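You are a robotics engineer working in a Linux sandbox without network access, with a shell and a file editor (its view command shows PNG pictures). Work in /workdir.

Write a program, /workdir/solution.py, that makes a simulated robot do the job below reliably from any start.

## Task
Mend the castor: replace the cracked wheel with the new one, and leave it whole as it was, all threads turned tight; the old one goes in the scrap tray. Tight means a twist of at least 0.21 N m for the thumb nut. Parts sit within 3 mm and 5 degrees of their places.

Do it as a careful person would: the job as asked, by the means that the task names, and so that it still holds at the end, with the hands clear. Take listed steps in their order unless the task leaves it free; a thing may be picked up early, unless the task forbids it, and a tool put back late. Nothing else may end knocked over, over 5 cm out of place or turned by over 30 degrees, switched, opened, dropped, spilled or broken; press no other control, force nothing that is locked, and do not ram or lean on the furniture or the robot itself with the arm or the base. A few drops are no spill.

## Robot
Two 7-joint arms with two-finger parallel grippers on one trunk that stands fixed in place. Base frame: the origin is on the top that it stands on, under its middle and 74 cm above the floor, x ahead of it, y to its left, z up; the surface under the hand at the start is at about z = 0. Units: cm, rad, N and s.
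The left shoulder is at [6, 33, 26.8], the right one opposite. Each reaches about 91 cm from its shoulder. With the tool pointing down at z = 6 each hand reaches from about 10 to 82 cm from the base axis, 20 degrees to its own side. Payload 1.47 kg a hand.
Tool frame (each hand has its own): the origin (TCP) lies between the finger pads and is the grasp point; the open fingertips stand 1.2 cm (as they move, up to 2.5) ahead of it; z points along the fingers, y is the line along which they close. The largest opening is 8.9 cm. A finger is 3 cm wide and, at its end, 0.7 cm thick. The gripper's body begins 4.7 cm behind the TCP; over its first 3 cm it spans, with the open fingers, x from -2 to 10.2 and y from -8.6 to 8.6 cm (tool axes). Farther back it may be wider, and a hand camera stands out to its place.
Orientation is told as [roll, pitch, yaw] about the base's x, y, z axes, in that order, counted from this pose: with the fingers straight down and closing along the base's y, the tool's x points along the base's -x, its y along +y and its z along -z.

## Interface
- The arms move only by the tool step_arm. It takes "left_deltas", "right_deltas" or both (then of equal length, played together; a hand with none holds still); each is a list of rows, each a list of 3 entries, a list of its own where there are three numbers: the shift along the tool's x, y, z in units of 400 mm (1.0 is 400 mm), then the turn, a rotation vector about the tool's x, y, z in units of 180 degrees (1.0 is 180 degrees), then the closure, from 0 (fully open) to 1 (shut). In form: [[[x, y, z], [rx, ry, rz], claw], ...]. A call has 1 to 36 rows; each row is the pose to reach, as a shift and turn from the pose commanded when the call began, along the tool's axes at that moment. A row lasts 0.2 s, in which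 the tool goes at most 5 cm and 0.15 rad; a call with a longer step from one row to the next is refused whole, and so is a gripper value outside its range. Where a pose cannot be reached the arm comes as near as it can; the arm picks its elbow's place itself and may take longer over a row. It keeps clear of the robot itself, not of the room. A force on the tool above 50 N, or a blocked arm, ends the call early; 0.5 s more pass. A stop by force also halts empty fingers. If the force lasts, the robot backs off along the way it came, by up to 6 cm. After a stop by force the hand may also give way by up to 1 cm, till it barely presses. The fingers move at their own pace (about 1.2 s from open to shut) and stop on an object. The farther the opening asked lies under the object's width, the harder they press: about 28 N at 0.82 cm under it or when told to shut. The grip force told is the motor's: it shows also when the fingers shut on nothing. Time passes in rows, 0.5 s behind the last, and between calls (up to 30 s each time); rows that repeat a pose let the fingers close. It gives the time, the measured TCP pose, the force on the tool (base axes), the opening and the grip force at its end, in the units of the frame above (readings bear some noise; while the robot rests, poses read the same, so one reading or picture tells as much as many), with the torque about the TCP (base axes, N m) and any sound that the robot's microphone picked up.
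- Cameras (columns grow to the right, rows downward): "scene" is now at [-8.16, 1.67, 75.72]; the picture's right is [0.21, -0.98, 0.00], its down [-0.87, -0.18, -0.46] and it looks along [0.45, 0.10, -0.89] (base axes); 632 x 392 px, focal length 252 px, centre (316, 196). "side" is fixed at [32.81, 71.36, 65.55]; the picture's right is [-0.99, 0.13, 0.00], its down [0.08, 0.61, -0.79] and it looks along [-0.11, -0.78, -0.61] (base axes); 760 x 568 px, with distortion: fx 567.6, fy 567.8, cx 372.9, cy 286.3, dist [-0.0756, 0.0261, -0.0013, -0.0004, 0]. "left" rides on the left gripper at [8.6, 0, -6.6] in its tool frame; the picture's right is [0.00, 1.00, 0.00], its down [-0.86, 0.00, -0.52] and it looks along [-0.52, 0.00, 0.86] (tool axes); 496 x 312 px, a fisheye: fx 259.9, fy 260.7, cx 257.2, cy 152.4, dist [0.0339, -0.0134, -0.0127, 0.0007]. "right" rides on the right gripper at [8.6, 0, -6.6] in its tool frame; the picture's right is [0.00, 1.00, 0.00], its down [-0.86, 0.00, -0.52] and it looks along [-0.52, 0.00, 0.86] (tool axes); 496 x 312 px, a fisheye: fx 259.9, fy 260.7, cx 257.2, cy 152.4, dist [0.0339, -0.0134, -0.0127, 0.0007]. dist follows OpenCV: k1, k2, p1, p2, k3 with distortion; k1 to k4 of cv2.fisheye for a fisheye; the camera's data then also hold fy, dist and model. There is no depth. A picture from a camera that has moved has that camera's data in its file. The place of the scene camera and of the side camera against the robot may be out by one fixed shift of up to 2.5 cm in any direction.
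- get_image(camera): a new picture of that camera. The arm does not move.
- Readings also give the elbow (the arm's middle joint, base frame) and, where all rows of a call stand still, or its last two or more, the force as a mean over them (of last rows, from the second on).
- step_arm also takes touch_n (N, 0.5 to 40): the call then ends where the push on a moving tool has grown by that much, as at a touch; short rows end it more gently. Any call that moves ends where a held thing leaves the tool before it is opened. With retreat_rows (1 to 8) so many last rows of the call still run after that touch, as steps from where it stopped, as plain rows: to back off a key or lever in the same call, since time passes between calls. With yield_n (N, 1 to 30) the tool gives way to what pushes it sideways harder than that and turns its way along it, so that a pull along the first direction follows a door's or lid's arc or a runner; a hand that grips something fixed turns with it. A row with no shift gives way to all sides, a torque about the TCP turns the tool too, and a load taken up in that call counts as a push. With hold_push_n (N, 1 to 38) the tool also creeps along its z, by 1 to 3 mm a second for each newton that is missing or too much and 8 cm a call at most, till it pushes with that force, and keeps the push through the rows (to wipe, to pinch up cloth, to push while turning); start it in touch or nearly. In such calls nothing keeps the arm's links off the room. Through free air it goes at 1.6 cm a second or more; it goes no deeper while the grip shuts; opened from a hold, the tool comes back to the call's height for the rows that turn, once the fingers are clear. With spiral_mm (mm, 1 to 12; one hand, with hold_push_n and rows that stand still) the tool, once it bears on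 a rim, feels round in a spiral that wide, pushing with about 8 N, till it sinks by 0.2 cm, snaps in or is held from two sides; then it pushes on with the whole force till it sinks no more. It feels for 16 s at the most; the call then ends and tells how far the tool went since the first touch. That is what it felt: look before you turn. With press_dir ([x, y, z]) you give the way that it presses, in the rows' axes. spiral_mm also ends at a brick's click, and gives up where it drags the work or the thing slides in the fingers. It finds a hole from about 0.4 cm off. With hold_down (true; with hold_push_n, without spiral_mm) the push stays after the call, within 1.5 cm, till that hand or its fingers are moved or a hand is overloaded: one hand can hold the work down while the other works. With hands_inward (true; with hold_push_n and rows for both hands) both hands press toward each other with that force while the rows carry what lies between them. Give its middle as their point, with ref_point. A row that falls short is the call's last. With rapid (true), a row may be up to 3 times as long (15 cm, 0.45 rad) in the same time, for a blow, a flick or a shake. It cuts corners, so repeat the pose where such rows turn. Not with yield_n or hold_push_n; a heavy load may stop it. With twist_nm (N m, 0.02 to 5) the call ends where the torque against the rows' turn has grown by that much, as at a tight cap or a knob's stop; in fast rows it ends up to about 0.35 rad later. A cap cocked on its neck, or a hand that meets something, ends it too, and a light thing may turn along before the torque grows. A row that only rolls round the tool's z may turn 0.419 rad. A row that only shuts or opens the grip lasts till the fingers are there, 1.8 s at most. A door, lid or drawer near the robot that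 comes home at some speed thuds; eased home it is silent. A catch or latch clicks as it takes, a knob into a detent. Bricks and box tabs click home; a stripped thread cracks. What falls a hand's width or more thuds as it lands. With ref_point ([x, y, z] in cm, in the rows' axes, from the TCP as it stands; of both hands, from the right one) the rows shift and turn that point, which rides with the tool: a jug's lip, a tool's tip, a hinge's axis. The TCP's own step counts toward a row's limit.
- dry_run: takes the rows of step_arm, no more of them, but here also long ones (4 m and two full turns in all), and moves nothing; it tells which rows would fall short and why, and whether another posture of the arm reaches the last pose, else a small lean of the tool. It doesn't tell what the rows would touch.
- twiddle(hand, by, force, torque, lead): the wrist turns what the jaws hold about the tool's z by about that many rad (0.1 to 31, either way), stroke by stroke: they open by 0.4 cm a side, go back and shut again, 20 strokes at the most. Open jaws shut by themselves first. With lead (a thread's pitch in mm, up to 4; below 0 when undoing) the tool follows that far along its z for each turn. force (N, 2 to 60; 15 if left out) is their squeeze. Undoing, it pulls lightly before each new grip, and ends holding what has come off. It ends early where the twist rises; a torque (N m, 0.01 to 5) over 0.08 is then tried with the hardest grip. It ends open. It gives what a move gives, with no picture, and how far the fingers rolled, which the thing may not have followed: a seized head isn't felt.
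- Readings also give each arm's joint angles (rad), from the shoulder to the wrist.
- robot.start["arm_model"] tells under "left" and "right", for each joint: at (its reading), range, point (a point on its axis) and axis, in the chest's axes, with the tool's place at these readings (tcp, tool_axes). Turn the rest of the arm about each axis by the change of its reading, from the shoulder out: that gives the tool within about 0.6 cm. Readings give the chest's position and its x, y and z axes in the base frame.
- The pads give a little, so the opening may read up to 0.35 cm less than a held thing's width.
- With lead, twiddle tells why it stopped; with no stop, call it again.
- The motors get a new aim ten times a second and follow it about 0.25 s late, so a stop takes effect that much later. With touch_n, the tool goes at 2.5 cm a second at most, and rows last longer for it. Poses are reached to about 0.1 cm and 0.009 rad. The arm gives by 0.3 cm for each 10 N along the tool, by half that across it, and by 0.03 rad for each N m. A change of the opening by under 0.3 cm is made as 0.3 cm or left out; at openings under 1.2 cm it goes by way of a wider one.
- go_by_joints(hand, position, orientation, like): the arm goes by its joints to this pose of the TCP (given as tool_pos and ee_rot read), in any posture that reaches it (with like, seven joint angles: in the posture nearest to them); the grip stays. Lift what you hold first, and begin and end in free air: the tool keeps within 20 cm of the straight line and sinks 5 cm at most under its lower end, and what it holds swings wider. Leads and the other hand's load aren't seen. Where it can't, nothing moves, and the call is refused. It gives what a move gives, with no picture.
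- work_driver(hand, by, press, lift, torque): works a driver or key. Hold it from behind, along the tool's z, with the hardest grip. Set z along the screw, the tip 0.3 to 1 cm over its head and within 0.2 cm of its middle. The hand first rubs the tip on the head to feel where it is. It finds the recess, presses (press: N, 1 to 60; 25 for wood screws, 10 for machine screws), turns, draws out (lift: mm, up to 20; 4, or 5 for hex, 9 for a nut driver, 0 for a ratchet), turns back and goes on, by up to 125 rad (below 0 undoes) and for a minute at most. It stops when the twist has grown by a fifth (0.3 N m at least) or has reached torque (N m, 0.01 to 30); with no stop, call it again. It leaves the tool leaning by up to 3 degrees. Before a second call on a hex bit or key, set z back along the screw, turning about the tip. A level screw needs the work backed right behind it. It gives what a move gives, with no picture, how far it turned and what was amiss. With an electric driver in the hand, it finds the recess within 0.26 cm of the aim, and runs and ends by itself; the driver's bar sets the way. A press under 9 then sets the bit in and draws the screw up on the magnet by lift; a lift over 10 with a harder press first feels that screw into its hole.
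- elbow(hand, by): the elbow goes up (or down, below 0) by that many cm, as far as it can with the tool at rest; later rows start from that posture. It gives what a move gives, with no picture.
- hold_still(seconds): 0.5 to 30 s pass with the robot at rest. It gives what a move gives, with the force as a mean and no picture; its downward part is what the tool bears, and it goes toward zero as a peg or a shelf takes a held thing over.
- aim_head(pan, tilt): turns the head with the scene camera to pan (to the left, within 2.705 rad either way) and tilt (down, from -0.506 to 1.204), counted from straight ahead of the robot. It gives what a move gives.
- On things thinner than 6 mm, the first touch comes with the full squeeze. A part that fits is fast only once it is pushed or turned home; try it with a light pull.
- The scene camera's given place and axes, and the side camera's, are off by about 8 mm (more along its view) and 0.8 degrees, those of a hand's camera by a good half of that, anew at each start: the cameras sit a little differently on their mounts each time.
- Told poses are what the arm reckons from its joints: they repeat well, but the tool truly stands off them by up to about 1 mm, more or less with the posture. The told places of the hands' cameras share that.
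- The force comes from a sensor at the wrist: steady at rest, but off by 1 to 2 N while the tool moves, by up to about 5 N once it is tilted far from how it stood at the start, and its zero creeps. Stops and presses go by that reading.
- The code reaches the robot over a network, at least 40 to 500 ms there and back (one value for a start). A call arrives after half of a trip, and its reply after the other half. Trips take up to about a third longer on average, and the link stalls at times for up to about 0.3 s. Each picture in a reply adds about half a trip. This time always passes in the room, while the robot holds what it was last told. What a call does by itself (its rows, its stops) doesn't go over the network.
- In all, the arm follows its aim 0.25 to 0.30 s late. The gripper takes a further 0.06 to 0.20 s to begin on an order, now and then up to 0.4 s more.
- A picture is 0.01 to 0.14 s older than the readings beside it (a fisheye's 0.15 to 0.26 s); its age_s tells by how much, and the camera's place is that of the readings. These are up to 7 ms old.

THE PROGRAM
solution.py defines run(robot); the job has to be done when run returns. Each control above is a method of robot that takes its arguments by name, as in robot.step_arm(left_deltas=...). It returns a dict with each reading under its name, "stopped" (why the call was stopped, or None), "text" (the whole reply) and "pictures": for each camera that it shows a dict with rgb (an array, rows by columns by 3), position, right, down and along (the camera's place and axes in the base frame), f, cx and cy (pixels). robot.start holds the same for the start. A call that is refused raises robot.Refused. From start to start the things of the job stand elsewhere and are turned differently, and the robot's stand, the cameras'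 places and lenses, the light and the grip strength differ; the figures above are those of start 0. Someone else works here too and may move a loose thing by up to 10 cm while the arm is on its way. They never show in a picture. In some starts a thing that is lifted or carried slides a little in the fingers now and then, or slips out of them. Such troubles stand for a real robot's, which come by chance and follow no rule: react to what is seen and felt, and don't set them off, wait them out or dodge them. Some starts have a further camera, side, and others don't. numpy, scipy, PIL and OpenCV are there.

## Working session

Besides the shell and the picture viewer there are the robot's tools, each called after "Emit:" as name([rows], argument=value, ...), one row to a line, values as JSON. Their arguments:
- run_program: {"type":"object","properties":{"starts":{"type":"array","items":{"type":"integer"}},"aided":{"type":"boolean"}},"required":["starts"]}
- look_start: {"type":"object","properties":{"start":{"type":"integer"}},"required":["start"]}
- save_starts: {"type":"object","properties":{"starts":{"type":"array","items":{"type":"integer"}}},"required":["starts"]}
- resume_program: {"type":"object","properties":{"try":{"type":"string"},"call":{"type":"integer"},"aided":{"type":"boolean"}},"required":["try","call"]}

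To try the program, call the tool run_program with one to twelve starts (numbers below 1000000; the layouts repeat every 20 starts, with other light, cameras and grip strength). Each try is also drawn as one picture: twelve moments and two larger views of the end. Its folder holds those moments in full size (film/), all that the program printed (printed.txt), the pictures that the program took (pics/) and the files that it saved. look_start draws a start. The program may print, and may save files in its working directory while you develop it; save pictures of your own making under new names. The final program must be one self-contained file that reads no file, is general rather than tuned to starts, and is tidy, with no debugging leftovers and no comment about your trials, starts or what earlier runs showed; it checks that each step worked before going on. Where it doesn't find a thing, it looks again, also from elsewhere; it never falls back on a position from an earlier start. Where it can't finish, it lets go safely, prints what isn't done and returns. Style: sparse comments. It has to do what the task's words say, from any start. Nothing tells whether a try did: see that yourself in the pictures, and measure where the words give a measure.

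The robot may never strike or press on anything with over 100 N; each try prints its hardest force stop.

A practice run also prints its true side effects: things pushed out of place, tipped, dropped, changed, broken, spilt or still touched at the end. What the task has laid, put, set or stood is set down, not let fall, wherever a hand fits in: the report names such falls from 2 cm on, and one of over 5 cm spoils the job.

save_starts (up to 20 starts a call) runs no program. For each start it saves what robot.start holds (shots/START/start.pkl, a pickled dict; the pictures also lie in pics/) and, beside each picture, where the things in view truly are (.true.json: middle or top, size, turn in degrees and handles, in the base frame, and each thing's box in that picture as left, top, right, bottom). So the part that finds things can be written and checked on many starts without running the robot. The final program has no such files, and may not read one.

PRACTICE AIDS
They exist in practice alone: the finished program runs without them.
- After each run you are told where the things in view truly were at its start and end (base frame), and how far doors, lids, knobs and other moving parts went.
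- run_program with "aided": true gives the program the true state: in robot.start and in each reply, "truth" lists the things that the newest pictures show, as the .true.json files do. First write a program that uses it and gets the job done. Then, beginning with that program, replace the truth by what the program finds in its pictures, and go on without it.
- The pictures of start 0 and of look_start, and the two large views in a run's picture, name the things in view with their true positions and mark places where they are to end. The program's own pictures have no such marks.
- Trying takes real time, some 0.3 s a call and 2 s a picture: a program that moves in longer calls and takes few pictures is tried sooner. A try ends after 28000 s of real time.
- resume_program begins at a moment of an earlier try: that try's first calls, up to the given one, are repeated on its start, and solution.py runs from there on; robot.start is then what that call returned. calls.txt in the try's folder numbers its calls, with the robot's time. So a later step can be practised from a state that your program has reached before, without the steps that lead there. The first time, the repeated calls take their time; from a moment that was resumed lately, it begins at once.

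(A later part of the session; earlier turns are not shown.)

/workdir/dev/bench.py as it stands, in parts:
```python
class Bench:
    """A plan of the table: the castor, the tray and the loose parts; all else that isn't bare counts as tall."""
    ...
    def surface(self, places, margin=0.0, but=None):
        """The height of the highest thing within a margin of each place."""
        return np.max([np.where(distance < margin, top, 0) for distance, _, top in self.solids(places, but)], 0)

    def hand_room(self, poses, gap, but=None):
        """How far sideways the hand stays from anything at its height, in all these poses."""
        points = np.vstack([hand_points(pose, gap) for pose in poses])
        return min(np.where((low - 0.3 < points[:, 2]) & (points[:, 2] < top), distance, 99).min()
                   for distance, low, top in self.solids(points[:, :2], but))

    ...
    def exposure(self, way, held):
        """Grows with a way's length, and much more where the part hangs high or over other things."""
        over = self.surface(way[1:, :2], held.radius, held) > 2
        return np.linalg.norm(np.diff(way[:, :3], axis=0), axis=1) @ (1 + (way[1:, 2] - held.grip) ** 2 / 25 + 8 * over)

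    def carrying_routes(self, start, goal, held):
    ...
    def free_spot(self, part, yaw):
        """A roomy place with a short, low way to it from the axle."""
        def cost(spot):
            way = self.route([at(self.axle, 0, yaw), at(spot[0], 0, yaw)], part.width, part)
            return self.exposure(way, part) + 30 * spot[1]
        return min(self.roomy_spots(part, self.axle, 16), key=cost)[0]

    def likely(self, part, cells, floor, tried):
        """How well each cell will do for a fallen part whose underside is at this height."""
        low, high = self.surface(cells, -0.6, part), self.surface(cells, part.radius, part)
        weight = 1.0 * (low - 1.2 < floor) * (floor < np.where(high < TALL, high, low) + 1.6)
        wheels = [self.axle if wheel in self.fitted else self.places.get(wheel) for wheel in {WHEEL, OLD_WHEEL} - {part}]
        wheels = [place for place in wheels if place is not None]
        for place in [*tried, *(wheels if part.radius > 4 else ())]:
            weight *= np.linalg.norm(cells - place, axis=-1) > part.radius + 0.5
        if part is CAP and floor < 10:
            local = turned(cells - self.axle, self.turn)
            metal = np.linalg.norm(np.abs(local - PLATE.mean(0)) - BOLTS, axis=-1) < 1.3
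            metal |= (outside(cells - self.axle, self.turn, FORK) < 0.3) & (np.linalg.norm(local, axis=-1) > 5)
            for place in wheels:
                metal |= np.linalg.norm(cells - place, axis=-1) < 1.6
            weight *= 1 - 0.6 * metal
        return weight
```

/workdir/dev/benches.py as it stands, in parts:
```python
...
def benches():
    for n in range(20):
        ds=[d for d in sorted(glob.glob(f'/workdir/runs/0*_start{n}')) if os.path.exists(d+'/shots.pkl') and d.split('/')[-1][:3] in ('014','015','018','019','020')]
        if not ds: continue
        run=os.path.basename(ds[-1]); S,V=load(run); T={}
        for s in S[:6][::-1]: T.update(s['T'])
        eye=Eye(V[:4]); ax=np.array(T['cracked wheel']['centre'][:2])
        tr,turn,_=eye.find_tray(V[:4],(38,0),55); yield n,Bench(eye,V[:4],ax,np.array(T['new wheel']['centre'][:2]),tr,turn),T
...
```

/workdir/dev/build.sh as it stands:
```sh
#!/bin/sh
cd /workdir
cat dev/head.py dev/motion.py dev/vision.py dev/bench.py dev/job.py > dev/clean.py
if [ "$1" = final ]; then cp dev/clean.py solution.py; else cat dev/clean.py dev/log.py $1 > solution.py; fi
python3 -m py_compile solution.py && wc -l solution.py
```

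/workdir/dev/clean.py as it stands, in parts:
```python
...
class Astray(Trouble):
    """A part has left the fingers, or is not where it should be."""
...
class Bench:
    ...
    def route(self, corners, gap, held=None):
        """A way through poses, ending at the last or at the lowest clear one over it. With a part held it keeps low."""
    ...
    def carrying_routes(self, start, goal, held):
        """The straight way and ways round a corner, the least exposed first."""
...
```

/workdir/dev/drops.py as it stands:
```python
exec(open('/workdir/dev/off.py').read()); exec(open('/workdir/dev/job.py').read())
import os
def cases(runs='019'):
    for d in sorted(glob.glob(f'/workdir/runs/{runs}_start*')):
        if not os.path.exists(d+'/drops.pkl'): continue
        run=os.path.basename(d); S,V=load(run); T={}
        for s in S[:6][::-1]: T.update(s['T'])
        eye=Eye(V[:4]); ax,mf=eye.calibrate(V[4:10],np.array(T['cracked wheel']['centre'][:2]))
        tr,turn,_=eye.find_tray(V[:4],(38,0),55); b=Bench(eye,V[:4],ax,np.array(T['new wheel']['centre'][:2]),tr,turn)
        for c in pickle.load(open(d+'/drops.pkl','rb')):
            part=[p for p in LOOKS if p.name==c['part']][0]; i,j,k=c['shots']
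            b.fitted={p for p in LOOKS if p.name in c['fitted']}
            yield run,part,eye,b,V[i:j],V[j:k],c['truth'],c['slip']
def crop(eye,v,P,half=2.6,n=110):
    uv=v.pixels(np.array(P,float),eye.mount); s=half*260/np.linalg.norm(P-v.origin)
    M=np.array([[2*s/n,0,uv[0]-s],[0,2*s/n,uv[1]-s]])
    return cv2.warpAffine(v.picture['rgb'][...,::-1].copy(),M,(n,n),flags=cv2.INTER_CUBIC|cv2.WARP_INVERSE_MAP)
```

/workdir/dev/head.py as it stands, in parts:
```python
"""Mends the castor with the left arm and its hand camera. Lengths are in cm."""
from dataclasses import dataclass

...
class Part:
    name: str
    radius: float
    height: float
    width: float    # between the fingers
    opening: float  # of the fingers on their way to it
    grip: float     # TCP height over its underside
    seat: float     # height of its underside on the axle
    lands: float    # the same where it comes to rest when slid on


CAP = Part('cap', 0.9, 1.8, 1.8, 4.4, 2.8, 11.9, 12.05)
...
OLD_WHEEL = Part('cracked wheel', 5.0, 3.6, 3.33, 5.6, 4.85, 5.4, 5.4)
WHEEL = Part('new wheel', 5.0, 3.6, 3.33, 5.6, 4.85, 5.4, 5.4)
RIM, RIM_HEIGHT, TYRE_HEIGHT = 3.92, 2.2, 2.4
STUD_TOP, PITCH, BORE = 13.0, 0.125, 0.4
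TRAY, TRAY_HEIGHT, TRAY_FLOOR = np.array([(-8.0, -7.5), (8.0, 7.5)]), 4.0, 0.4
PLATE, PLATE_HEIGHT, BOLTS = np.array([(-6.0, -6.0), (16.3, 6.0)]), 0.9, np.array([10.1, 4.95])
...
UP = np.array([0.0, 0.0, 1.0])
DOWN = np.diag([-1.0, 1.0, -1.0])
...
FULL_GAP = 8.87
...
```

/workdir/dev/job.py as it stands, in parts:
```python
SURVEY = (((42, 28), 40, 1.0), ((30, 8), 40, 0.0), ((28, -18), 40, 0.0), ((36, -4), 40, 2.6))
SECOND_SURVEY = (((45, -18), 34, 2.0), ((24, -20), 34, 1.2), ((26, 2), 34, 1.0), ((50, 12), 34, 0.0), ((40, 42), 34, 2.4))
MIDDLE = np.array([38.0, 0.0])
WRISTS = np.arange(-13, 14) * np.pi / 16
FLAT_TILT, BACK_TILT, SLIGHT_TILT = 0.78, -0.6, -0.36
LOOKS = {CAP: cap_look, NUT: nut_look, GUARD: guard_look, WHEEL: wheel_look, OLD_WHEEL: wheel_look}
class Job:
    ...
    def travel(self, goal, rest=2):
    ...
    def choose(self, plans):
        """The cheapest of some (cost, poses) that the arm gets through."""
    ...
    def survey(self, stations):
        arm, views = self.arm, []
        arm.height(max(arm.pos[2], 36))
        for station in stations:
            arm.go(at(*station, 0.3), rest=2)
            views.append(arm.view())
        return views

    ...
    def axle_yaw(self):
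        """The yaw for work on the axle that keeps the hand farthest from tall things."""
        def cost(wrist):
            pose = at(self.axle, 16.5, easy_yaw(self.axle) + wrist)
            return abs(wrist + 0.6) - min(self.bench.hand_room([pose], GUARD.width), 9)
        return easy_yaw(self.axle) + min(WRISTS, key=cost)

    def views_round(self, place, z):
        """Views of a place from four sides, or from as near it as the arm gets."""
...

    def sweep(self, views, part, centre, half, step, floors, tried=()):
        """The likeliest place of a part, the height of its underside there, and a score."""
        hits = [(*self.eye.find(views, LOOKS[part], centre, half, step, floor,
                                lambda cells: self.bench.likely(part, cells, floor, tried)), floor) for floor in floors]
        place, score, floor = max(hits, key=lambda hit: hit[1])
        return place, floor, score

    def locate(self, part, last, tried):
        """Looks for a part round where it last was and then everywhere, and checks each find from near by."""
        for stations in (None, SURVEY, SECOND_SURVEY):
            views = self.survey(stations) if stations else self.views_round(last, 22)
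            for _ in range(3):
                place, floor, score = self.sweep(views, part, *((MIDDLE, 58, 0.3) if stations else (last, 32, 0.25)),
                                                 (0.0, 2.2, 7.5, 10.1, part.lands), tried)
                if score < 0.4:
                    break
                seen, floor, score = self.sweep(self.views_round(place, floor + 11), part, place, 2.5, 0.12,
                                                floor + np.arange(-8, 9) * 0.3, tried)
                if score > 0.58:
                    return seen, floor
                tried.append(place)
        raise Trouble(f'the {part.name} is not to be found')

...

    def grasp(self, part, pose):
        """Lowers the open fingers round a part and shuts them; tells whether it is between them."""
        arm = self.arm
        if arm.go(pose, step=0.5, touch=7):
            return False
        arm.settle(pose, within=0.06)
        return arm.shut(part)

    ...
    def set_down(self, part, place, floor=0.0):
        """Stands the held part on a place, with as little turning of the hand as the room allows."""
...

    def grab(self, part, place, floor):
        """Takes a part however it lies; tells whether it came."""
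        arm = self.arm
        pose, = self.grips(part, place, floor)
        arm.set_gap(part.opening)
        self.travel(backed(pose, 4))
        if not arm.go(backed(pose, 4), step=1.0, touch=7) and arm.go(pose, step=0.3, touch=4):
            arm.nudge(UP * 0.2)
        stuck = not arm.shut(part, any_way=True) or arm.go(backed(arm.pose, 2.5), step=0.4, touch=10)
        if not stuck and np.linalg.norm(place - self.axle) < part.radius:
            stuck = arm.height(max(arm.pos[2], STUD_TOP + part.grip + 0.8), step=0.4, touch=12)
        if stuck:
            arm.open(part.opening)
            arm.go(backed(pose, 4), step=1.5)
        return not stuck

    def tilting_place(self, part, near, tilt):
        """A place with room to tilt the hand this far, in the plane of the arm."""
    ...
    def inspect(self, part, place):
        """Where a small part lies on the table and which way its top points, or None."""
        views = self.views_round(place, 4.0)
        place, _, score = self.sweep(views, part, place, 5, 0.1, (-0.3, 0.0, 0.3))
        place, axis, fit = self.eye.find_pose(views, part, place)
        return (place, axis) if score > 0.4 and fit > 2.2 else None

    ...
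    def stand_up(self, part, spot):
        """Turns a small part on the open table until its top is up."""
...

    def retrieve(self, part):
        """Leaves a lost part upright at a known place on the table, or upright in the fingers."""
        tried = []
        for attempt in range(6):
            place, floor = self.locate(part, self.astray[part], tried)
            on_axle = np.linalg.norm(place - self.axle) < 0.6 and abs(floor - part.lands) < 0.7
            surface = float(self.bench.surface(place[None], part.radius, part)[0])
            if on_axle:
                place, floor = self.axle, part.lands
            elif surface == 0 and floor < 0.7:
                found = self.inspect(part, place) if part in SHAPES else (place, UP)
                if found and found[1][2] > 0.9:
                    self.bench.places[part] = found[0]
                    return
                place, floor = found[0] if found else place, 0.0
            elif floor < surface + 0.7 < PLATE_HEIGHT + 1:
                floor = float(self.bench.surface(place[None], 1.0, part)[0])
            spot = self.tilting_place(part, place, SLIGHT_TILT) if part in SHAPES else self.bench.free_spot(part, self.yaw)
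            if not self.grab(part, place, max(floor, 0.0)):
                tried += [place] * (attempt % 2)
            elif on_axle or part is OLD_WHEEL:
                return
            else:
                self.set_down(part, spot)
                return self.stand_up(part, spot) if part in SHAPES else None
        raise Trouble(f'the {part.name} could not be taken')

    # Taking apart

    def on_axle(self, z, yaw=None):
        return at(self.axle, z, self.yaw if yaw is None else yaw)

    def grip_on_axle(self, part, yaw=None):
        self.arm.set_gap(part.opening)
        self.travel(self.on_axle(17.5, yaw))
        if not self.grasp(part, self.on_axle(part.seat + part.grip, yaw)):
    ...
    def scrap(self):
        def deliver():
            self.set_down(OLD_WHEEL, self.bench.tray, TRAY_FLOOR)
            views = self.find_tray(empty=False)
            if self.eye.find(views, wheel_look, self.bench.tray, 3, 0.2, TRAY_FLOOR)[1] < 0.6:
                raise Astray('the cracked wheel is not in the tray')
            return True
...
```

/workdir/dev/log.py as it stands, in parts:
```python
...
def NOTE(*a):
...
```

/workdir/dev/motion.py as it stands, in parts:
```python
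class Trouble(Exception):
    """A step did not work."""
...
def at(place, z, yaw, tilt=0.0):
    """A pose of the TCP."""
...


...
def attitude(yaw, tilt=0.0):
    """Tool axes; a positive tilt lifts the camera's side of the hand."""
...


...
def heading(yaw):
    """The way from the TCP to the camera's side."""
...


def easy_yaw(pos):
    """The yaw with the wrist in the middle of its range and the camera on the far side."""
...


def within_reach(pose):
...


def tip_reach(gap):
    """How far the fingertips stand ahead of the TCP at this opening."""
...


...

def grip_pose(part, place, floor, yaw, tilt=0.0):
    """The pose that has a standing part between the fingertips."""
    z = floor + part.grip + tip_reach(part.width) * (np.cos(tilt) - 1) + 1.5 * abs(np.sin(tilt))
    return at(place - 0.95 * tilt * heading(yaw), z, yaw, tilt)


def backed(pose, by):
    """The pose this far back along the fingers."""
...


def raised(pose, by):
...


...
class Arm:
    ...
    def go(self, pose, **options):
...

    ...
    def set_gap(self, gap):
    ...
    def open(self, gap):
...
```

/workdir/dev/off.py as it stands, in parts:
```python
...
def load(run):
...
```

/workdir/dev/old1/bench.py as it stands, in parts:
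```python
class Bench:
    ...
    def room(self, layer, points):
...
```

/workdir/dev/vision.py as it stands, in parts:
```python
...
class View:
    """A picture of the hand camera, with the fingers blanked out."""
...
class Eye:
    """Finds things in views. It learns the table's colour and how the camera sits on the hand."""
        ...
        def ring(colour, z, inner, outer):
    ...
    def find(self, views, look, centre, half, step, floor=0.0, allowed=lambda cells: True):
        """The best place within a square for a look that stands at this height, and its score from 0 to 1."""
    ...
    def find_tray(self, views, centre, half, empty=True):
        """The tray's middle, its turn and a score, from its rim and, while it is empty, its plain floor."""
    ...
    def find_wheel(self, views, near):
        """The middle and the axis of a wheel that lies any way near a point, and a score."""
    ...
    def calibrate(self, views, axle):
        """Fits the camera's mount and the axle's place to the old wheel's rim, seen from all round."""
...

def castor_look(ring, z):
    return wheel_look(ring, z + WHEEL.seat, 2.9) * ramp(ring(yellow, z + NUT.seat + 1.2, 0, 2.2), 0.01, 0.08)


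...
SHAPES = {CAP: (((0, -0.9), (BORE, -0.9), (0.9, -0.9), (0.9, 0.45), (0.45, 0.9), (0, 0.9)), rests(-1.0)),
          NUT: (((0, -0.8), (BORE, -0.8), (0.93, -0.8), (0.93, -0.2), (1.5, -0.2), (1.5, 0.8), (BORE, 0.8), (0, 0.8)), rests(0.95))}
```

View /tmp/a.png

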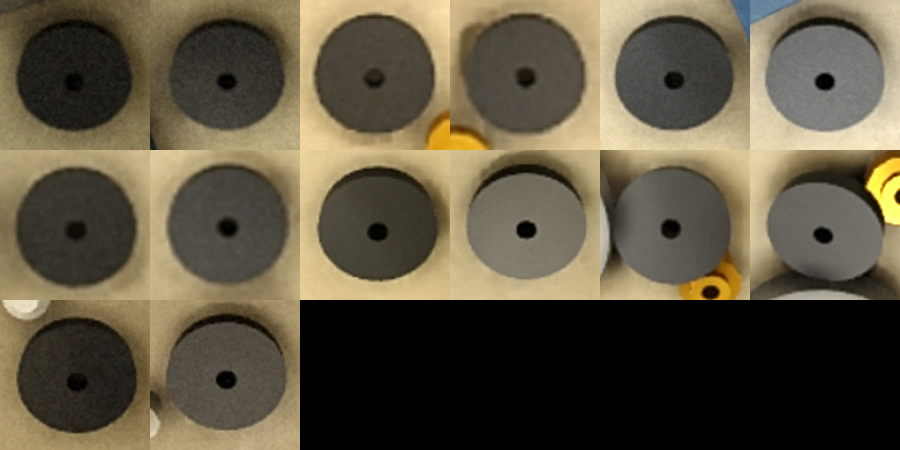

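```bash
cd /workdir/dev; mkdir -p old3; cp head.py motion.py vision.py bench.py job.py old3/; cat > /tmp/w5.py <<'E'
exec(open('/workdir/dev/drops.py').read())
def red_look(ring,z): return ring(red,z+RIM_HEIGHT,0,3.2)
for run,eye,b,far,near,t in pickle.load(open('/tmp/wheels.pkl','rb')):
    for v in far+near: v.layers={}
    P=np.array(t['centre']); tried=[]
    print(run,t['tilt'],'rel',(P[:2]-b.axle).round(1),P[2],'surface',b.surface(P[None,:2],-0.6,OLD_WHEEL))
    for k in range(3):
        hits=[(*eye.find(far,red_look,b.axle+[0,10],32,0.25,f,lambda c:b.likely(OLD_WHEEL,c,f,tried)),f) for f in (0,2.2,7.5,10.1,5.4)]
        p,s,f=max(hits,key=lambda h:h[1]); tried.append(p)
        c,a,sc=eye.find_wheel(far,np.r_[p,f+2.2])
        print('   ',(p-b.axle).round(1),f,f'{s:.2f} -> ',(c-np.r_[b.axle,0]).round(1),f'{np.degrees(np.arccos(a[2])):.0f} {sc:.2f}')
E
python3 /tmp/w5.py
```

```text
019_start1 156 rel [-4.5 22.3] 2.3 surface [0.]
    [-4.5 21.7] 2.2 1.00 ->  [-4.4 22.3  2.5] 156 0.93
    [  8.2 -12.7] 2.2 0.48 ->  [  9.6 -18.    2.2] 0 0.38
    [-2.3 -1.2] 0 0.38 ->  [-0.2  0.   3.7] 2 0.48
019_start12 180 rel [-11.4  12.4] -2.0 surface [0.]
    [  3.3 -17.4] 2.2 0.54 ->  [  3.1 -12.8   8.1] 102 0.18
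    [-2.1 -1.4] 0 0.41 ->  [-0.   0.1  3.8] 2 0.59
    [ 3.8 -2.7] 0 0.27 ->  [-0.1  0.   3.7] 2 0.59
019_start18 63 rel [-2.6 10.9] 6.0 surface [0.9]
    [-3. 11.] 0 0.50 ->  [-2.7 10.9  6.1] 62 0.55
    [  3.1 -10.4] 2.2 0.42 ->  [  4.3 -16.3   1.5] 1 0.53
    [-0.4 -2.3] 0 0.39 ->  [-0.1  0.1  3.5] 3 0.66
019_start2 0 rel [ 0.4 22.2] 5.8 surface [0.]
    [ 0.4 22.2] 5.4 0.84 ->  [ 0.5 22.1  5.6] 1 1.14
    [ 2.9 -6.7] 5.4 0.55 ->  [-0.1 -2.7  1.7] 88 0.33
    [ 1.9 -1. ] 10.1 0.41 ->  [ 0.1 -1.3  2.8] 81 0.32
019_start3 0 rel [-0.1  0. ] 7.2 surface [5.4]
    [ 0.2 -0.1] 5.4 0.80 ->  [ 0.2 -0.   7. ] 4 1.13
    [ 4.8 -3.3] 0 0.28 ->  [0.2 0.  7. ] 2 1.12
    [5.1 2.7] 0 0.26 ->  [ 0.2 -0.   7.1] 4 1.12
019_start5 58 rel [-2.9 11.2] 5.9 surface [0.9]
    [-3.1 11.2] 2.2 0.57 ->  [-3.  11.2  5.9] 57 0.71
    [-1.2 -2.1] 0 0.39 ->  [-0.1  0.1  3.6] 5 0.62
    [-14.2  -4.2] 2.2 0.38 ->  [-16.1  -9.3   2.1] 1 0.34
019_start8 0 rel [-0.  0.] 7.2 surface [5.4]
    [0. 0.] 7.5 0.81 ->  [0.  0.  7.1] 6 1.14
    [ -1.7 -14.4] 2.2 0.33 ->  [ -2.5 -20.3   1.8] 1 0.84
    [ 3.6 -4.3] 0 0.26 ->  [0.  0.  7.2] 6 1.14
```

```bash
cd /workdir/dev; python3 - <<'E'
def sub(f,a,b,n=1):
    s=open(f).read(); assert s.count(a)>=1,(f,a); assert n==0 or s.count(a)==n,(f,a,s.count(a)); open(f,'w').write(s.replace(a,b))
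sub('head.py','from dataclasses import dataclass','from dataclasses import dataclass, replace')
sub('head.py','''    width: float    # between the fingers
    opening: float  # of the fingers on their way to it
    grip: float     # TCP height over its underside
    seat: float     # height of its underside on the axle
    lands: float    # the same where it comes to rest when slid on
''','''    width: float         # between the fingers
    opening: float       # of the fingers on their way to it
    grip: float          # TCP height over its underside
    seat: float          # height of its underside on the axle
    lands: float         # the same where it comes to rest when slid on
    offset: float = 0.0  # of the TCP from its axis
''')
sub('head.py','''WHEEL = Part('new wheel', 5.0, 3.6, 3.33, 5.6, 4.85, 5.4, 5.4)
''','''WHEEL = replace(OLD_WHEEL, name='new wheel')
UPTURNED = replace(OLD_WHEEL, width=8.3, opening=8.87, grip=2.9, offset=4.4)  # held across a chord of its tyre
WHEELS = {OLD_WHEEL, WHEEL}
''')
sub('motion.py','''def grip_pose(part, place, floor, yaw, tilt=0.0):
    """The pose that has a standing part between the fingertips."""
    z = floor + part.grip + tip_reach(part.width) * (np.cos(tilt) - 1) + 1.5 * abs(np.sin(tilt))
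    return at(place - 0.95 * tilt * heading(yaw), z, yaw, tilt)
''','''def slant(axis, yaw):
    """How far an axis leans about the fingers' closing line, and how far along it."""
    local = axis @ attitude(yaw)
    return np.arctan2(-local[0], -local[2]), abs(local[1])


def grip_pose(part, place, floor, yaw, tilt=0.0, lean=0.0):
    """The pose that has a part between the fingertips."""
    skew, middle = tilt - lean, np.r_[place, floor + part.height / 2]
    above = part.grip - part.height / 2 + tip_reach(part.width) * (np.cos(skew) - 1) + 1.5 * abs(np.sin(skew))
    return np.r_[middle + attitude(yaw, lean) @ [part.offset - 0.95 * skew, 0, -above], yaw, tilt]
''')
sub('vision.py','''def castor_look(''','''def red_look(ring, z):
    return 1.5 * ring(red, z + RIM_HEIGHT, 0, 3.2)


def castor_look(''')
sub('bench.py','''for wheel in {WHEEL, OLD_WHEEL} - {part}]''','''for wheel in WHEELS - {part}]''')
sub('bench.py','''*(wheels if part.radius > 4 else ())]''','''*(wheels if part in WHEELS else ())]''')
sub('bench.py','''        over = self.surface(way[1:, :2], held.radius, held) > 2
        return np.linalg.norm(np.diff(way[:, :3], axis=0), axis=1) @ (1 + (way[1:, 2] - held.grip) ** 2 / 25 + 8 * over)
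''','''        over, height = self.surface(way[1:, :2], held.radius, held) > 2, way[1:, 2] - held.grip
        return np.linalg.norm(np.diff(way[:, :3], axis=0), axis=1) @ (0.5 + height ** 2 / 30 + over * (3 + height))
''')
sub('job.py','''FLAT_TILT, BACK''','''TILTS = (0, 0.25, 0.5, 0.72, 0.95, -0.3, -0.55)
FLAT_TILT, BACK''')
sub('job.py','''    def sweep(self, views, part, centre, half, step, floors, tried=()):
        """The likeliest place of a part, the height of its underside there, and a score."""
        hits = [(*self.eye.find(views, LOOKS[part], centre, half, step, floor,
''','''    def sweep(self, views, part, centre, half, step, floors, tried=(), look=None):
        """The likeliest place of a part, the height of its underside there, and a score."""
        hits = [(*self.eye.find(views, look or LOOKS[part], centre, half, step, floor,
''')
s=open('job.py').read()
a=s.index('    def locate('); b=s.index('    def grasp(')
s=s[:a]+'''    def confirm(self, part, place, floor, tried):
        """From near by: a part's place, the height of its underside and, of a wheel, its axis; or None."""
        if part in WHEELS:
            middle, axis, score = self.eye.find_wheel(self.views_round(place, floor + 17), np.r_[place, floor + RIM_HEIGHT])
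            in_the_open = middle[2] > self.bench.surface(middle[None, :2], -0.6, part)[0] - 1
            return (middle[:2], middle[2] - part.height / 2, axis) if score > 0.45 and in_the_open else None
        place, floor, score = self.sweep(self.views_round(place, floor + 11), part, place, 2.5, 0.12,
                                         floor + np.arange(-8, 9) * 0.3, tried)
        return (place, floor, UP) if score > 0.58 else None

    def locate(self, part, tried):
        """Looks for a part round where it last was and then everywhere, and checks each find."""
        last = self.astray[part]
        for stations in (None, SURVEY, SECOND_SURVEY):
            views = self.survey(stations) if stations else self.views_round(last, 22)
            for _ in range(3):
                place, floor, score = self.sweep(views, part, *((MIDDLE, 58, 0.3) if stations else (last, 32, 0.25)),
                                                 (0.0, 2.2, 7.5, 10.1, part.lands), tried, red_look if part in WHEELS else None)
                if score < 0.4:
                    break
                if found := self.confirm(part, place, floor, tried):
                    return found
                tried.append(place)
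        raise Trouble(f'the {part.name} is not to be found')

    # Taking up and setting down

    def grips(self, part, place, floor=0.0, axis=UP, centre=False):
        """The best pose to take a part with; to centre it, after one across that, if there is room."""
        plans, yaws = [], easy_yaw(place) + WRISTS
        leans, cants = np.transpose([slant(axis, yaw) for yaw in yaws])
        for tilt in TILTS:
            poses = [grip_pose(part, place, floor, yaw, tilt, lean) for yaw, lean in zip(yaws, leans)]
            rooms = [min(self.bench.hand_room([pose, backed(pose, 2), backed(pose, 4)], part.opening, part), 2.0)
                     if within_reach(pose) and cant < 0.25 and -0.65 < tilt - lean < 1.15 else -9
                     for pose, lean, cant in zip(poses, leans, cants)]
            for k, pose in enumerate(poses):
                cost = 0.1 * abs(WRISTS[k] + 0.6) + 2 * (tilt != 0) + (tilt - leans[k]) ** 2 + 5 * cants[k]
                if rooms[k] > -2.5:
                    plans.append((cost - rooms[k] - 2 * min(rooms[k] - 0.3, 0), [pose]))
                for first in (k - 8, k + 8) if centre and tilt == 0 else ():
                    if 0 <= first < len(poses) and (room := min(rooms[min(k, first):max(k, first) + 1])) > 0.5:
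                        plans.append((cost + 0.05 * abs(WRISTS[first]) - room - 1.6, [poses[first], pose]))
        return self.choose(plans)

'''+s[b:]
a=s.index('    def retrieve('); b=s.index('    # Taking apart')
s=s[:a]+'''    def level(self, part, skew):
        """Carries a wheel that hangs askew to a roomy place, and tilts the hand there to set it down flat."""
        arm = self.arm
        arm.holding = replace(part, grip=part.grip + 4 + part.offset)
        spot = self.tilting_place(part, arm.pos[:2], skew)
        self.travel(at(arm.pos, arm.pos[2], arm.yaw), rest=0)
        self.travel(at(spot, 12, easy_yaw(spot)), rest=0)
        arm.go(raised(grip_pose(part, spot, 0.0, easy_yaw(spot), skew), 6))
        arm.holding = part
        self.set_down(part, spot)
        return self.bench.places.pop(part)

    def recover_wheel(self, part, place, floor, axis):
        """Takes a wheel by its hub or, if that is underneath, by its tyre; tells whether it is ready to be carried on."""
        if axis[2] > 0.98 and floor < 0.5 and self.bench.surface(place[None], part.radius - 0.5, part)[0] == 0:
            self.bench.places[part] = place
            return True
        if axis[2] < -0.3 and part is WHEEL:
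            raise Trouble('the new wheel lies upside down')
        held, axis = (UPTURNED, -axis) if axis[2] < -0.3 else (part, axis)
        if not self.grab(held, place, floor, axis):
            return False
        skew = self.arm.tilt - slant(axis, self.arm.yaw)[0]
        if part is OLD_WHEEL and max(abs(skew), abs(skew - self.arm.tilt)) < 0.33:
            return True
        self.astray[part] = self.level(held, skew)
        return False

    def recover_small(self, part, place, floor):
        """Leaves a part upright on the open table; tells whether that worked."""
        surface = self.bench.surface(place[None], part.radius, part)[0]
        if surface == 0 and floor < 0.7:
            found = self.inspect(part, place) if part in SHAPES else (place, UP)
            if found and found[1][2] > 0.9:
                self.bench.places[part] = found[0]
                return True
            place, floor = found[0] if found else place, 0.0
        elif floor < surface + 0.7 < PLATE_HEIGHT + 1:
            floor = self.bench.surface(place[None], 1.0, part)[0]
        spot = self.tilting_place(part, place, SLIGHT_TILT) if part in SHAPES else self.bench.free_spot(part, self.yaw)
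        if not self.grab(part, place, max(floor, 0.0)):
            return False
        self.set_down(part, spot)
        if part in SHAPES:
            self.stand_up(part, spot)
        return True

    def retrieve(self, part):
        """Leaves a lost part at a known place on the table, or in the fingers."""
        tried = []
        for attempt in range(6):
            place, floor, axis = self.locate(part, tried)
            if np.linalg.norm(place - self.axle) < 0.6 and abs(floor - part.lands) < 0.7:
                done = self.grab(part, self.axle, part.lands)
            elif part in WHEELS:
                done = self.recover_wheel(part, place, floor, axis)
            else:
                done = self.recover_small(part, place, floor)
            if done:
                return
            if attempt % 2 and part not in WHEELS:
                tried.append(place)
        raise Trouble(f'the {part.name} could not be taken')

'''+s[b:]
open('job.py','w').write(s)
sub('job.py','''    def grab(self, part, place, floor):
        """Takes a part however it lies; tells whether it came."""
        arm = self.arm
        pose, = self.grips(part, place, floor)
        arm.set_gap(part.opening)
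        self.travel(backed(pose, 4))
''','''    def grab(self, part, place, floor, axis=UP):
        """Takes a part however it lies; tells whether it came."""
        arm = self.arm
        pose, = self.grips(part, place, floor, axis)
        arm.set_gap(part.opening)
        self.travel(raised(backed(pose, 4), 5 * (part.radius > 4)))
''')
sub('job.py','''            self.set_down(OLD_WHEEL, self.bench.tray, TRAY_FLOOR)
            views = self.find_tray(empty=False)
            if self.eye.find(views, wheel_look, self.bench.tray, 3, 0.2, TRAY_FLOOR)[1] < 0.6:
''','''            self.set_down(self.arm.holding, self.bench.tray, TRAY_FLOOR)
            views = self.find_tray(empty=False)
            if self.eye.find(views, red_look, self.bench.tray, 3, 0.2, TRAY_FLOOR)[1] < 0.9:
''')
E
cat > ex18.py <<'E'


def restore(robot, run, fitted):
    """Rebuilds the job's state from an earlier try's first pictures."""
    import glob
    S = pickle.load(open(f'/workdir/runs/{run}/shots.pkl', 'rb'))
    fs = [f for f in sorted(glob.glob(f'/workdir/runs/{run}/pics/*_left.png'), key=lambda f: int(f.split('/')[-1].split('_')[0])) if not f.endswith('/000_left.png')]
    fs = fs[len(fs) - len(S):]; V = []; T = {}
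    for s, f in list(zip(S, fs))[:10]:
        s['pic']['rgb'] = cv2.imread(f)[..., ::-1].copy()
        V.append(View(s['pic'], np.array(s['pos']), Rotation.from_euler('xyz', s['rot']).as_matrix() @ DOWN, s['gap']))
    for s in S[:6][::-1]: T.update({t['name']: t for t in s['truth']})
    job = Job(robot); job.eye = Eye(V[:4]); job.axle, _ = job.eye.calibrate(V[4:10], np.array(T['cracked wheel']['centre'][:2]))
    tr, turn, _ = job.eye.find_tray(V[:4], (38, 0), 55)
    job.bench = Bench(job.eye, V[:4], job.axle, np.array(T['new wheel']['centre'][:2]), tr, turn); job.bench.fitted = set(fitted); job.yaw = job.axle_yaw()
    job.arm.claw = 1 - job.arm.gap / FULL_GAP
    return job
E
ls /workdir/runs | tail -3; grep -n "ex17\|restore" -l *.py; sed -n 1,200p /workdir/runs/027_start25/log.txt | grep "^=.*free_spot\|find_tray ->" | cut -c1-200
```

```text
027_start37
027_start39
028_start1
ex18.py
== free_spot -> [ 25. -22.]
== free_spot -> [46. 17.]
== free_spot -> [52. 29.]
== find_tray -> (view)Traceback (most recent call last):
  File "<stdin>", line 49, in <module>
  File "<stdin>", line 2, in sub
AssertionError: ('job.py', 'FLAT_TILT, BACK', 2)
```

```bash
cd /workdir/dev; rm ex18.py; python3 - <<'E'
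def sub(f,a,b,n=1):
    s=open(f).read(); assert s.count(a)>=1,(f,a); assert n==0 or s.count(a)==n,(f,a,s.count(a)); open(f,'w').write(s.replace(a,b))
sub('job.py','''FLAT_TILT, BACK_TILT, SLIGHT''','''TILTS = (0, 0.25, 0.5, 0.72, 0.95, -0.3, -0.55)
FLAT_TILT, BACK_TILT, SLIGHT''')
sub('job.py','''    def sweep(self, views, part, centre, half, step, floors, tried=()):
        """The likeliest place of a part, the height of its underside there, and a score."""
        hits = [(*self.eye.find(views, LOOKS[part], centre, half, step, floor,
''','''    def sweep(self, views, part, centre, half, step, floors, tried=(), look=None):
        """The likeliest place of a part, the height of its underside there, and a score."""
        hits = [(*self.eye.find(views, look or LOOKS[part], centre, half, step, floor,
''')
s=open('job.py').read()
a=s.index('    def locate('); b=s.index('    def grasp(')
s=s[:a]+'''    def confirm(self, part, place, floor, tried):
        """From near by: a part's place, the height of its underside and, of a wheel, its axis; or None."""
        if part in WHEELS:
            middle, axis, score = self.eye.find_wheel(self.views_round(place, floor + 17), np.r_[place, floor + RIM_HEIGHT])
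            in_the_open = middle[2] > self.bench.surface(middle[None, :2], -0.6, part)[0] - 1
            return (middle[:2], middle[2] - part.height / 2, axis) if score > 0.45 and in_the_open else None
        place, floor, score = self.sweep(self.views_round(place, floor + 11), part, place, 2.5, 0.12,
                                         floor + np.arange(-8, 9) * 0.3, tried)
        return (place, floor, UP) if score > 0.58 else None

    def locate(self, part, tried):
        """Looks for a part round where it last was and then everywhere, and checks each find."""
        last = self.astray[part]
        for stations in (None, SURVEY, SECOND_SURVEY):
            views = self.survey(stations) if stations else self.views_round(last, 22)
            for _ in range(3):
                place, floor, score = self.sweep(views, part, *((MIDDLE, 58, 0.3) if stations else (last, 32, 0.25)),
                                                 (0.0, 2.2, 7.5, 10.1, part.lands), tried, red_look if part in WHEELS else None)
                if score < 0.4:
                    break
                if found := self.confirm(part, place, floor, tried):
                    return found
                tried.append(place)
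        raise Trouble(f'the {part.name} is not to be found')

    # Taking up and setting down

    def grips(self, part, place, floor=0.0, axis=UP, centre=False):
        """The best pose to take a part with; to centre it, after one across that, if there is room."""
        plans, yaws = [], easy_yaw(place) + WRISTS
        leans, cants = np.transpose([slant(axis, yaw) for yaw in yaws])
        for tilt in TILTS:
            poses = [grip_pose(part, place, floor, yaw, tilt, lean) for yaw, lean in zip(yaws, leans)]
            rooms = [min(self.bench.hand_room([pose, backed(pose, 2), backed(pose, 4)], part.opening, part), 2.0)
                     if within_reach(pose) and cant < 0.25 and -0.65 < tilt - lean < 1.15 else -9
                     for pose, lean, cant in zip(poses, leans, cants)]
            for k, pose in enumerate(poses):
                cost = 0.1 * abs(WRISTS[k] + 0.6) + 2 * (tilt != 0) + (tilt - leans[k]) ** 2 + 5 * cants[k]
                if rooms[k] > -2.5:
                    plans.append((cost - rooms[k] - 2 * min(rooms[k] - 0.3, 0), [pose]))
                for first in (k - 8, k + 8) if centre and tilt == 0 else ():
                    if 0 <= first < len(poses) and (room := min(rooms[min(k, first):max(k, first) + 1])) > 0.5:
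                        plans.append((cost + 0.05 * abs(WRISTS[first]) - room - 1.6, [poses[first], pose]))
        return self.choose(plans)

'''+s[b:]
a=s.index('    def retrieve('); b=s.index('    # Taking apart')
s=s[:a]+'''    def level(self, part, skew):
        """Carries a wheel that hangs askew to a roomy place, and tilts the hand there to set it down flat."""
        arm = self.arm
        arm.holding = replace(part, grip=part.grip + 4 + part.offset)
        spot = self.tilting_place(part, arm.pos[:2], skew)
        self.travel(at(arm.pos, arm.pos[2], arm.yaw), rest=0)
        self.travel(at(spot, 12, easy_yaw(spot)), rest=0)
        arm.go(raised(grip_pose(part, spot, 0.0, easy_yaw(spot), skew), 6))
        arm.holding = part
        self.set_down(part, spot)
        return self.bench.places.pop(part)

    def recover_wheel(self, part, place, floor, axis):
        """Takes a wheel by its hub or, if that is underneath, by its tyre; tells whether it is ready to be carried on."""
        if axis[2] > 0.98 and floor < 0.5 and self.bench.surface(place[None], part.radius - 0.5, part)[0] == 0:
            self.bench.places[part] = place
            return True
        if axis[2] < -0.3 and part is WHEEL:
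            raise Trouble('the new wheel lies upside down')
        held, axis = (UPTURNED, -axis) if axis[2] < -0.3 else (part, axis)
        if not self.grab(held, place, floor, axis):
            return False
        skew = self.arm.tilt - slant(axis, self.arm.yaw)[0]
        if part is OLD_WHEEL and max(abs(skew), abs(skew - self.arm.tilt)) < 0.33:
            return True
        self.astray[part] = self.level(held, skew)
        return False

    def recover_small(self, part, place, floor):
        """Leaves a part upright on the open table; tells whether that worked."""
        surface = self.bench.surface(place[None], part.radius, part)[0]
        if surface == 0 and floor < 0.7:
            found = self.inspect(part, place) if part in SHAPES else (place, UP)
            if found and found[1][2] > 0.9:
                self.bench.places[part] = found[0]
                return True
            place, floor = found[0] if found else place, 0.0
        elif floor < surface + 0.7 < PLATE_HEIGHT + 1:
            floor = self.bench.surface(place[None], 1.0, part)[0]
        spot = self.tilting_place(part, place, SLIGHT_TILT) if part in SHAPES else self.bench.free_spot(part, self.yaw)
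        if not self.grab(part, place, max(floor, 0.0)):
            return False
        self.set_down(part, spot)
        if part in SHAPES:
            self.stand_up(part, spot)
        return True

    def retrieve(self, part):
        """Leaves a lost part at a known place on the table, or in the fingers."""
        tried = []
        for attempt in range(6):
            place, floor, axis = self.locate(part, tried)
            if np.linalg.norm(place - self.axle) < 0.6 and abs(floor - part.lands) < 0.7:
                done = self.grab(part, self.axle, part.lands)
            elif part in WHEELS:
                done = self.recover_wheel(part, place, floor, axis)
            else:
                done = self.recover_small(part, place, floor)
            if done:
                return
            if attempt % 2 and part not in WHEELS:
                tried.append(place)
        raise Trouble(f'the {part.name} could not be taken')

'''+s[b:]
open('job.py','w').write(s)
sub('job.py','''    def grab(self, part, place, floor):
        """Takes a part however it lies; tells whether it came."""
        arm = self.arm
        pose, = self.grips(part, place, floor)
        arm.set_gap(part.opening)
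        self.travel(backed(pose, 4))
''','''    def grab(self, part, place, floor, axis=UP):
        """Takes a part however it lies; tells whether it came."""
        arm = self.arm
        pose, = self.grips(part, place, floor, axis)
        arm.set_gap(part.opening)
        self.travel(raised(backed(pose, 4), 5 * (part.radius > 4)))
''')
sub('job.py','''            self.set_down(OLD_WHEEL, self.bench.tray, TRAY_FLOOR)
            views = self.find_tray(empty=False)
            if self.eye.find(views, wheel_look, self.bench.tray, 3, 0.2, TRAY_FLOOR)[1] < 0.6:
''','''            self.set_down(self.arm.holding, self.bench.tray, TRAY_FLOOR)
            views = self.find_tray(empty=False)
            if self.eye.find(views, red_look, self.bench.tray, 3, 0.2, TRAY_FLOOR)[1] < 0.9:
''')
E
cat > ex19.py <<'E'


_job_run = run
def run(robot):
    """Lets each wheel go once, at some height and somewhere near the castor, and then goes on with the job."""
    todo = {OLD_WHEEL, WHEEL}
    plain = Job.travel
    def travel(self, goal, rest=2):
        arm = self.arm; part = arm.holding
        if part in todo:
            todo.discard(part)
            rng = np.random.default_rng(int(1e4 * self.axle.sum()) % 9973 + (part is WHEEL))
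            while True:
                angle = self.bench.turn + rng.normal(0, 1.0 if part is OLD_WHEEL else 2.0)
                place = self.axle + rng.uniform(3, 14) * np.array([np.cos(angle), np.sin(angle)])
                if place[0] > 21 and self.bench.surface(place[None], 9, part)[0] < 20: break
            plain(self, at(place, 19.5, arm.yaw), 0)
            arm.holding = None; arm.set_gap(part.opening)
            arm.go(at(place + rng.normal(0, 1.5, 2), 19.5, arm.yaw), step=0.7, rest=6)
            NOTE('! injected', part.name, (place - self.axle).round(1))
            raise Astray('let go')
        plain(self, goal, rest)
    Job.travel = travel
    _job_run(robot)
E
./build.sh dev/ex19.py; cat benches.py; cat > /tmp/r1.py <<'E'
exec(open('/workdir/dev/benches.py').read())
for item in benches():
    b=item[-1] if isinstance(item,tuple) else item
    b.fitted=set(); yaw=easy_yaw(b.axle)-0.6
    ways=b.carrying_routes(at(b.axle,18.65,yaw),at(b.tray,6.7,yaw),OLD_WHEEL); w=ways[0]; st=b.route([at(b.axle,18.65,yaw),at(b.tray,6.7,yaw)],3.3,OLD_WHEEL)
    f=lambda w:(np.linalg.norm(np.diff(w[:,:2],axis=0),axis=1).sum().round(), (np.linalg.norm(np.diff(w[:,:2],axis=0),axis=1)@(w[1:,2]>12)).round())
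    print(int(np.degrees(b.turn)),b.axle.round(),f(st),f(w))
E
python3 /tmp/r1.py 2>&1 | tail -22
```

```text
1384 solution.py
exec(open('/workdir/dev/off.py').read()); exec(open('/workdir/dev/job.py').read())
import os
def benches():
    for n in range(20):
        ds=[d for d in sorted(glob.glob(f'/workdir/runs/0*_start{n}')) if os.path.exists(d+'/shots.pkl') and d.split('/')[-1][:3] in ('014','015','018','019','020')]
        if not ds: continue
        run=os.path.basename(ds[-1]); S,V=load(run); T={}
        for s in S[:6][::-1]: T.update(s['T'])
        eye=Eye(V[:4]); ax=np.array(T['cracked wheel']['centre'][:2])
        tr,turn,_=eye.find_tray(V[:4],(38,0),55); yield n,Bench(eye,V[:4],ax,np.array(T['new wheel']['centre'][:2]),tr,turn),T
def draw(b,marks=()):
    im=np.dstack([np.clip(b.surface(b.cells)*9+40*(b.surface(b.cells)>0),0,255).astype(np.uint8)]*3)
    for p,c in marks: cv2.circle(im,tuple(int(v) for v in ((np.array(p[:2])-b.cells[0,0])/0.5)[::-1]),2,c,-1)
    return im[::-1,::-1][60:220,:260].copy()
Traceback (most recent call last):
  File "/tmp/r1.py", line 4, in <module>
    b.fitted=set(); yaw=easy_yaw(b.axle)-0.6
    ^^^^^^^^
AttributeError: 'dict' object has no attribute 'fitted' and no __dict__ for setting new attributes
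```

```bash
cd /workdir/dev; sed -i 's/b=item\[-1\] if isinstance(item,tuple) else item/b=item[1]/' /tmp/r1.py; python3 /tmp/r1.py 2>&1 | tail -22
```

```text
92 [33. -5.] (np.float64(29.0), np.float64(22.0)) (np.float64(40.0), np.float64(31.0))
92 [33. -5.] (np.float64(29.0), np.float64(22.0)) (np.float64(40.0), np.float64(31.0))
92 [28. -5.] (np.float64(29.0), np.float64(22.0)) (np.float64(40.0), np.float64(30.0))
86 [33. -5.] (np.float64(30.0), np.float64(22.0)) (np.float64(50.0), np.float64(7.0))
88 [33. 10.] (np.float64(30.0), np.float64(22.0)) (np.float64(50.0), np.float64(41.0))
90 [28. -5.] (np.float64(30.0), np.float64(23.0)) (np.float64(40.0), np.float64(29.0))
96 [33.  5.] (np.float64(29.0), np.float64(23.0)) (np.float64(49.0), np.float64(42.0))
88 [28.  5.] (np.float64(30.0), np.float64(23.0)) (np.float64(30.0), np.float64(23.0))
92 [33. -5.] (np.float64(30.0), np.float64(23.0)) (np.float64(40.0), np.float64(29.0))
88 [33. -5.] (np.float64(30.0), np.float64(23.0)) (np.float64(40.0), np.float64(9.0))
90 [28.  5.] (np.float64(30.0), np.float64(23.0)) (np.float64(57.0), np.float64(50.0))
92 [ 28. -10.] (np.float64(30.0), np.float64(22.0)) (np.float64(40.0), np.float64(30.0))
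92 [23. -5.] (np.float64(29.0), np.float64(22.0)) (np.float64(29.0), np.float64(22.0))
92 [33. -5.] (np.float64(29.0), np.float64(22.0)) (np.float64(40.0), np.float64(30.0))
92 [33.  5.] (np.float64(30.0), np.float64(22.0)) (np.float64(40.0), np.float64(28.0))
88 [28.  0.] (np.float64(29.0), np.float64(22.0)) (np.float64(40.0), np.float64(9.0))
92 [28.  0.] (np.float64(30.0), np.float64(22.0)) (np.float64(40.0), np.float64(29.0))
88 [33.  0.] (np.float64(29.0), np.float64(22.0)) (np.float64(40.0), np.float64(9.0))
92 [ 28. -10.] (np.float64(29.0), np.float64(22.0)) (np.float64(40.0), np.float64(31.0))
```

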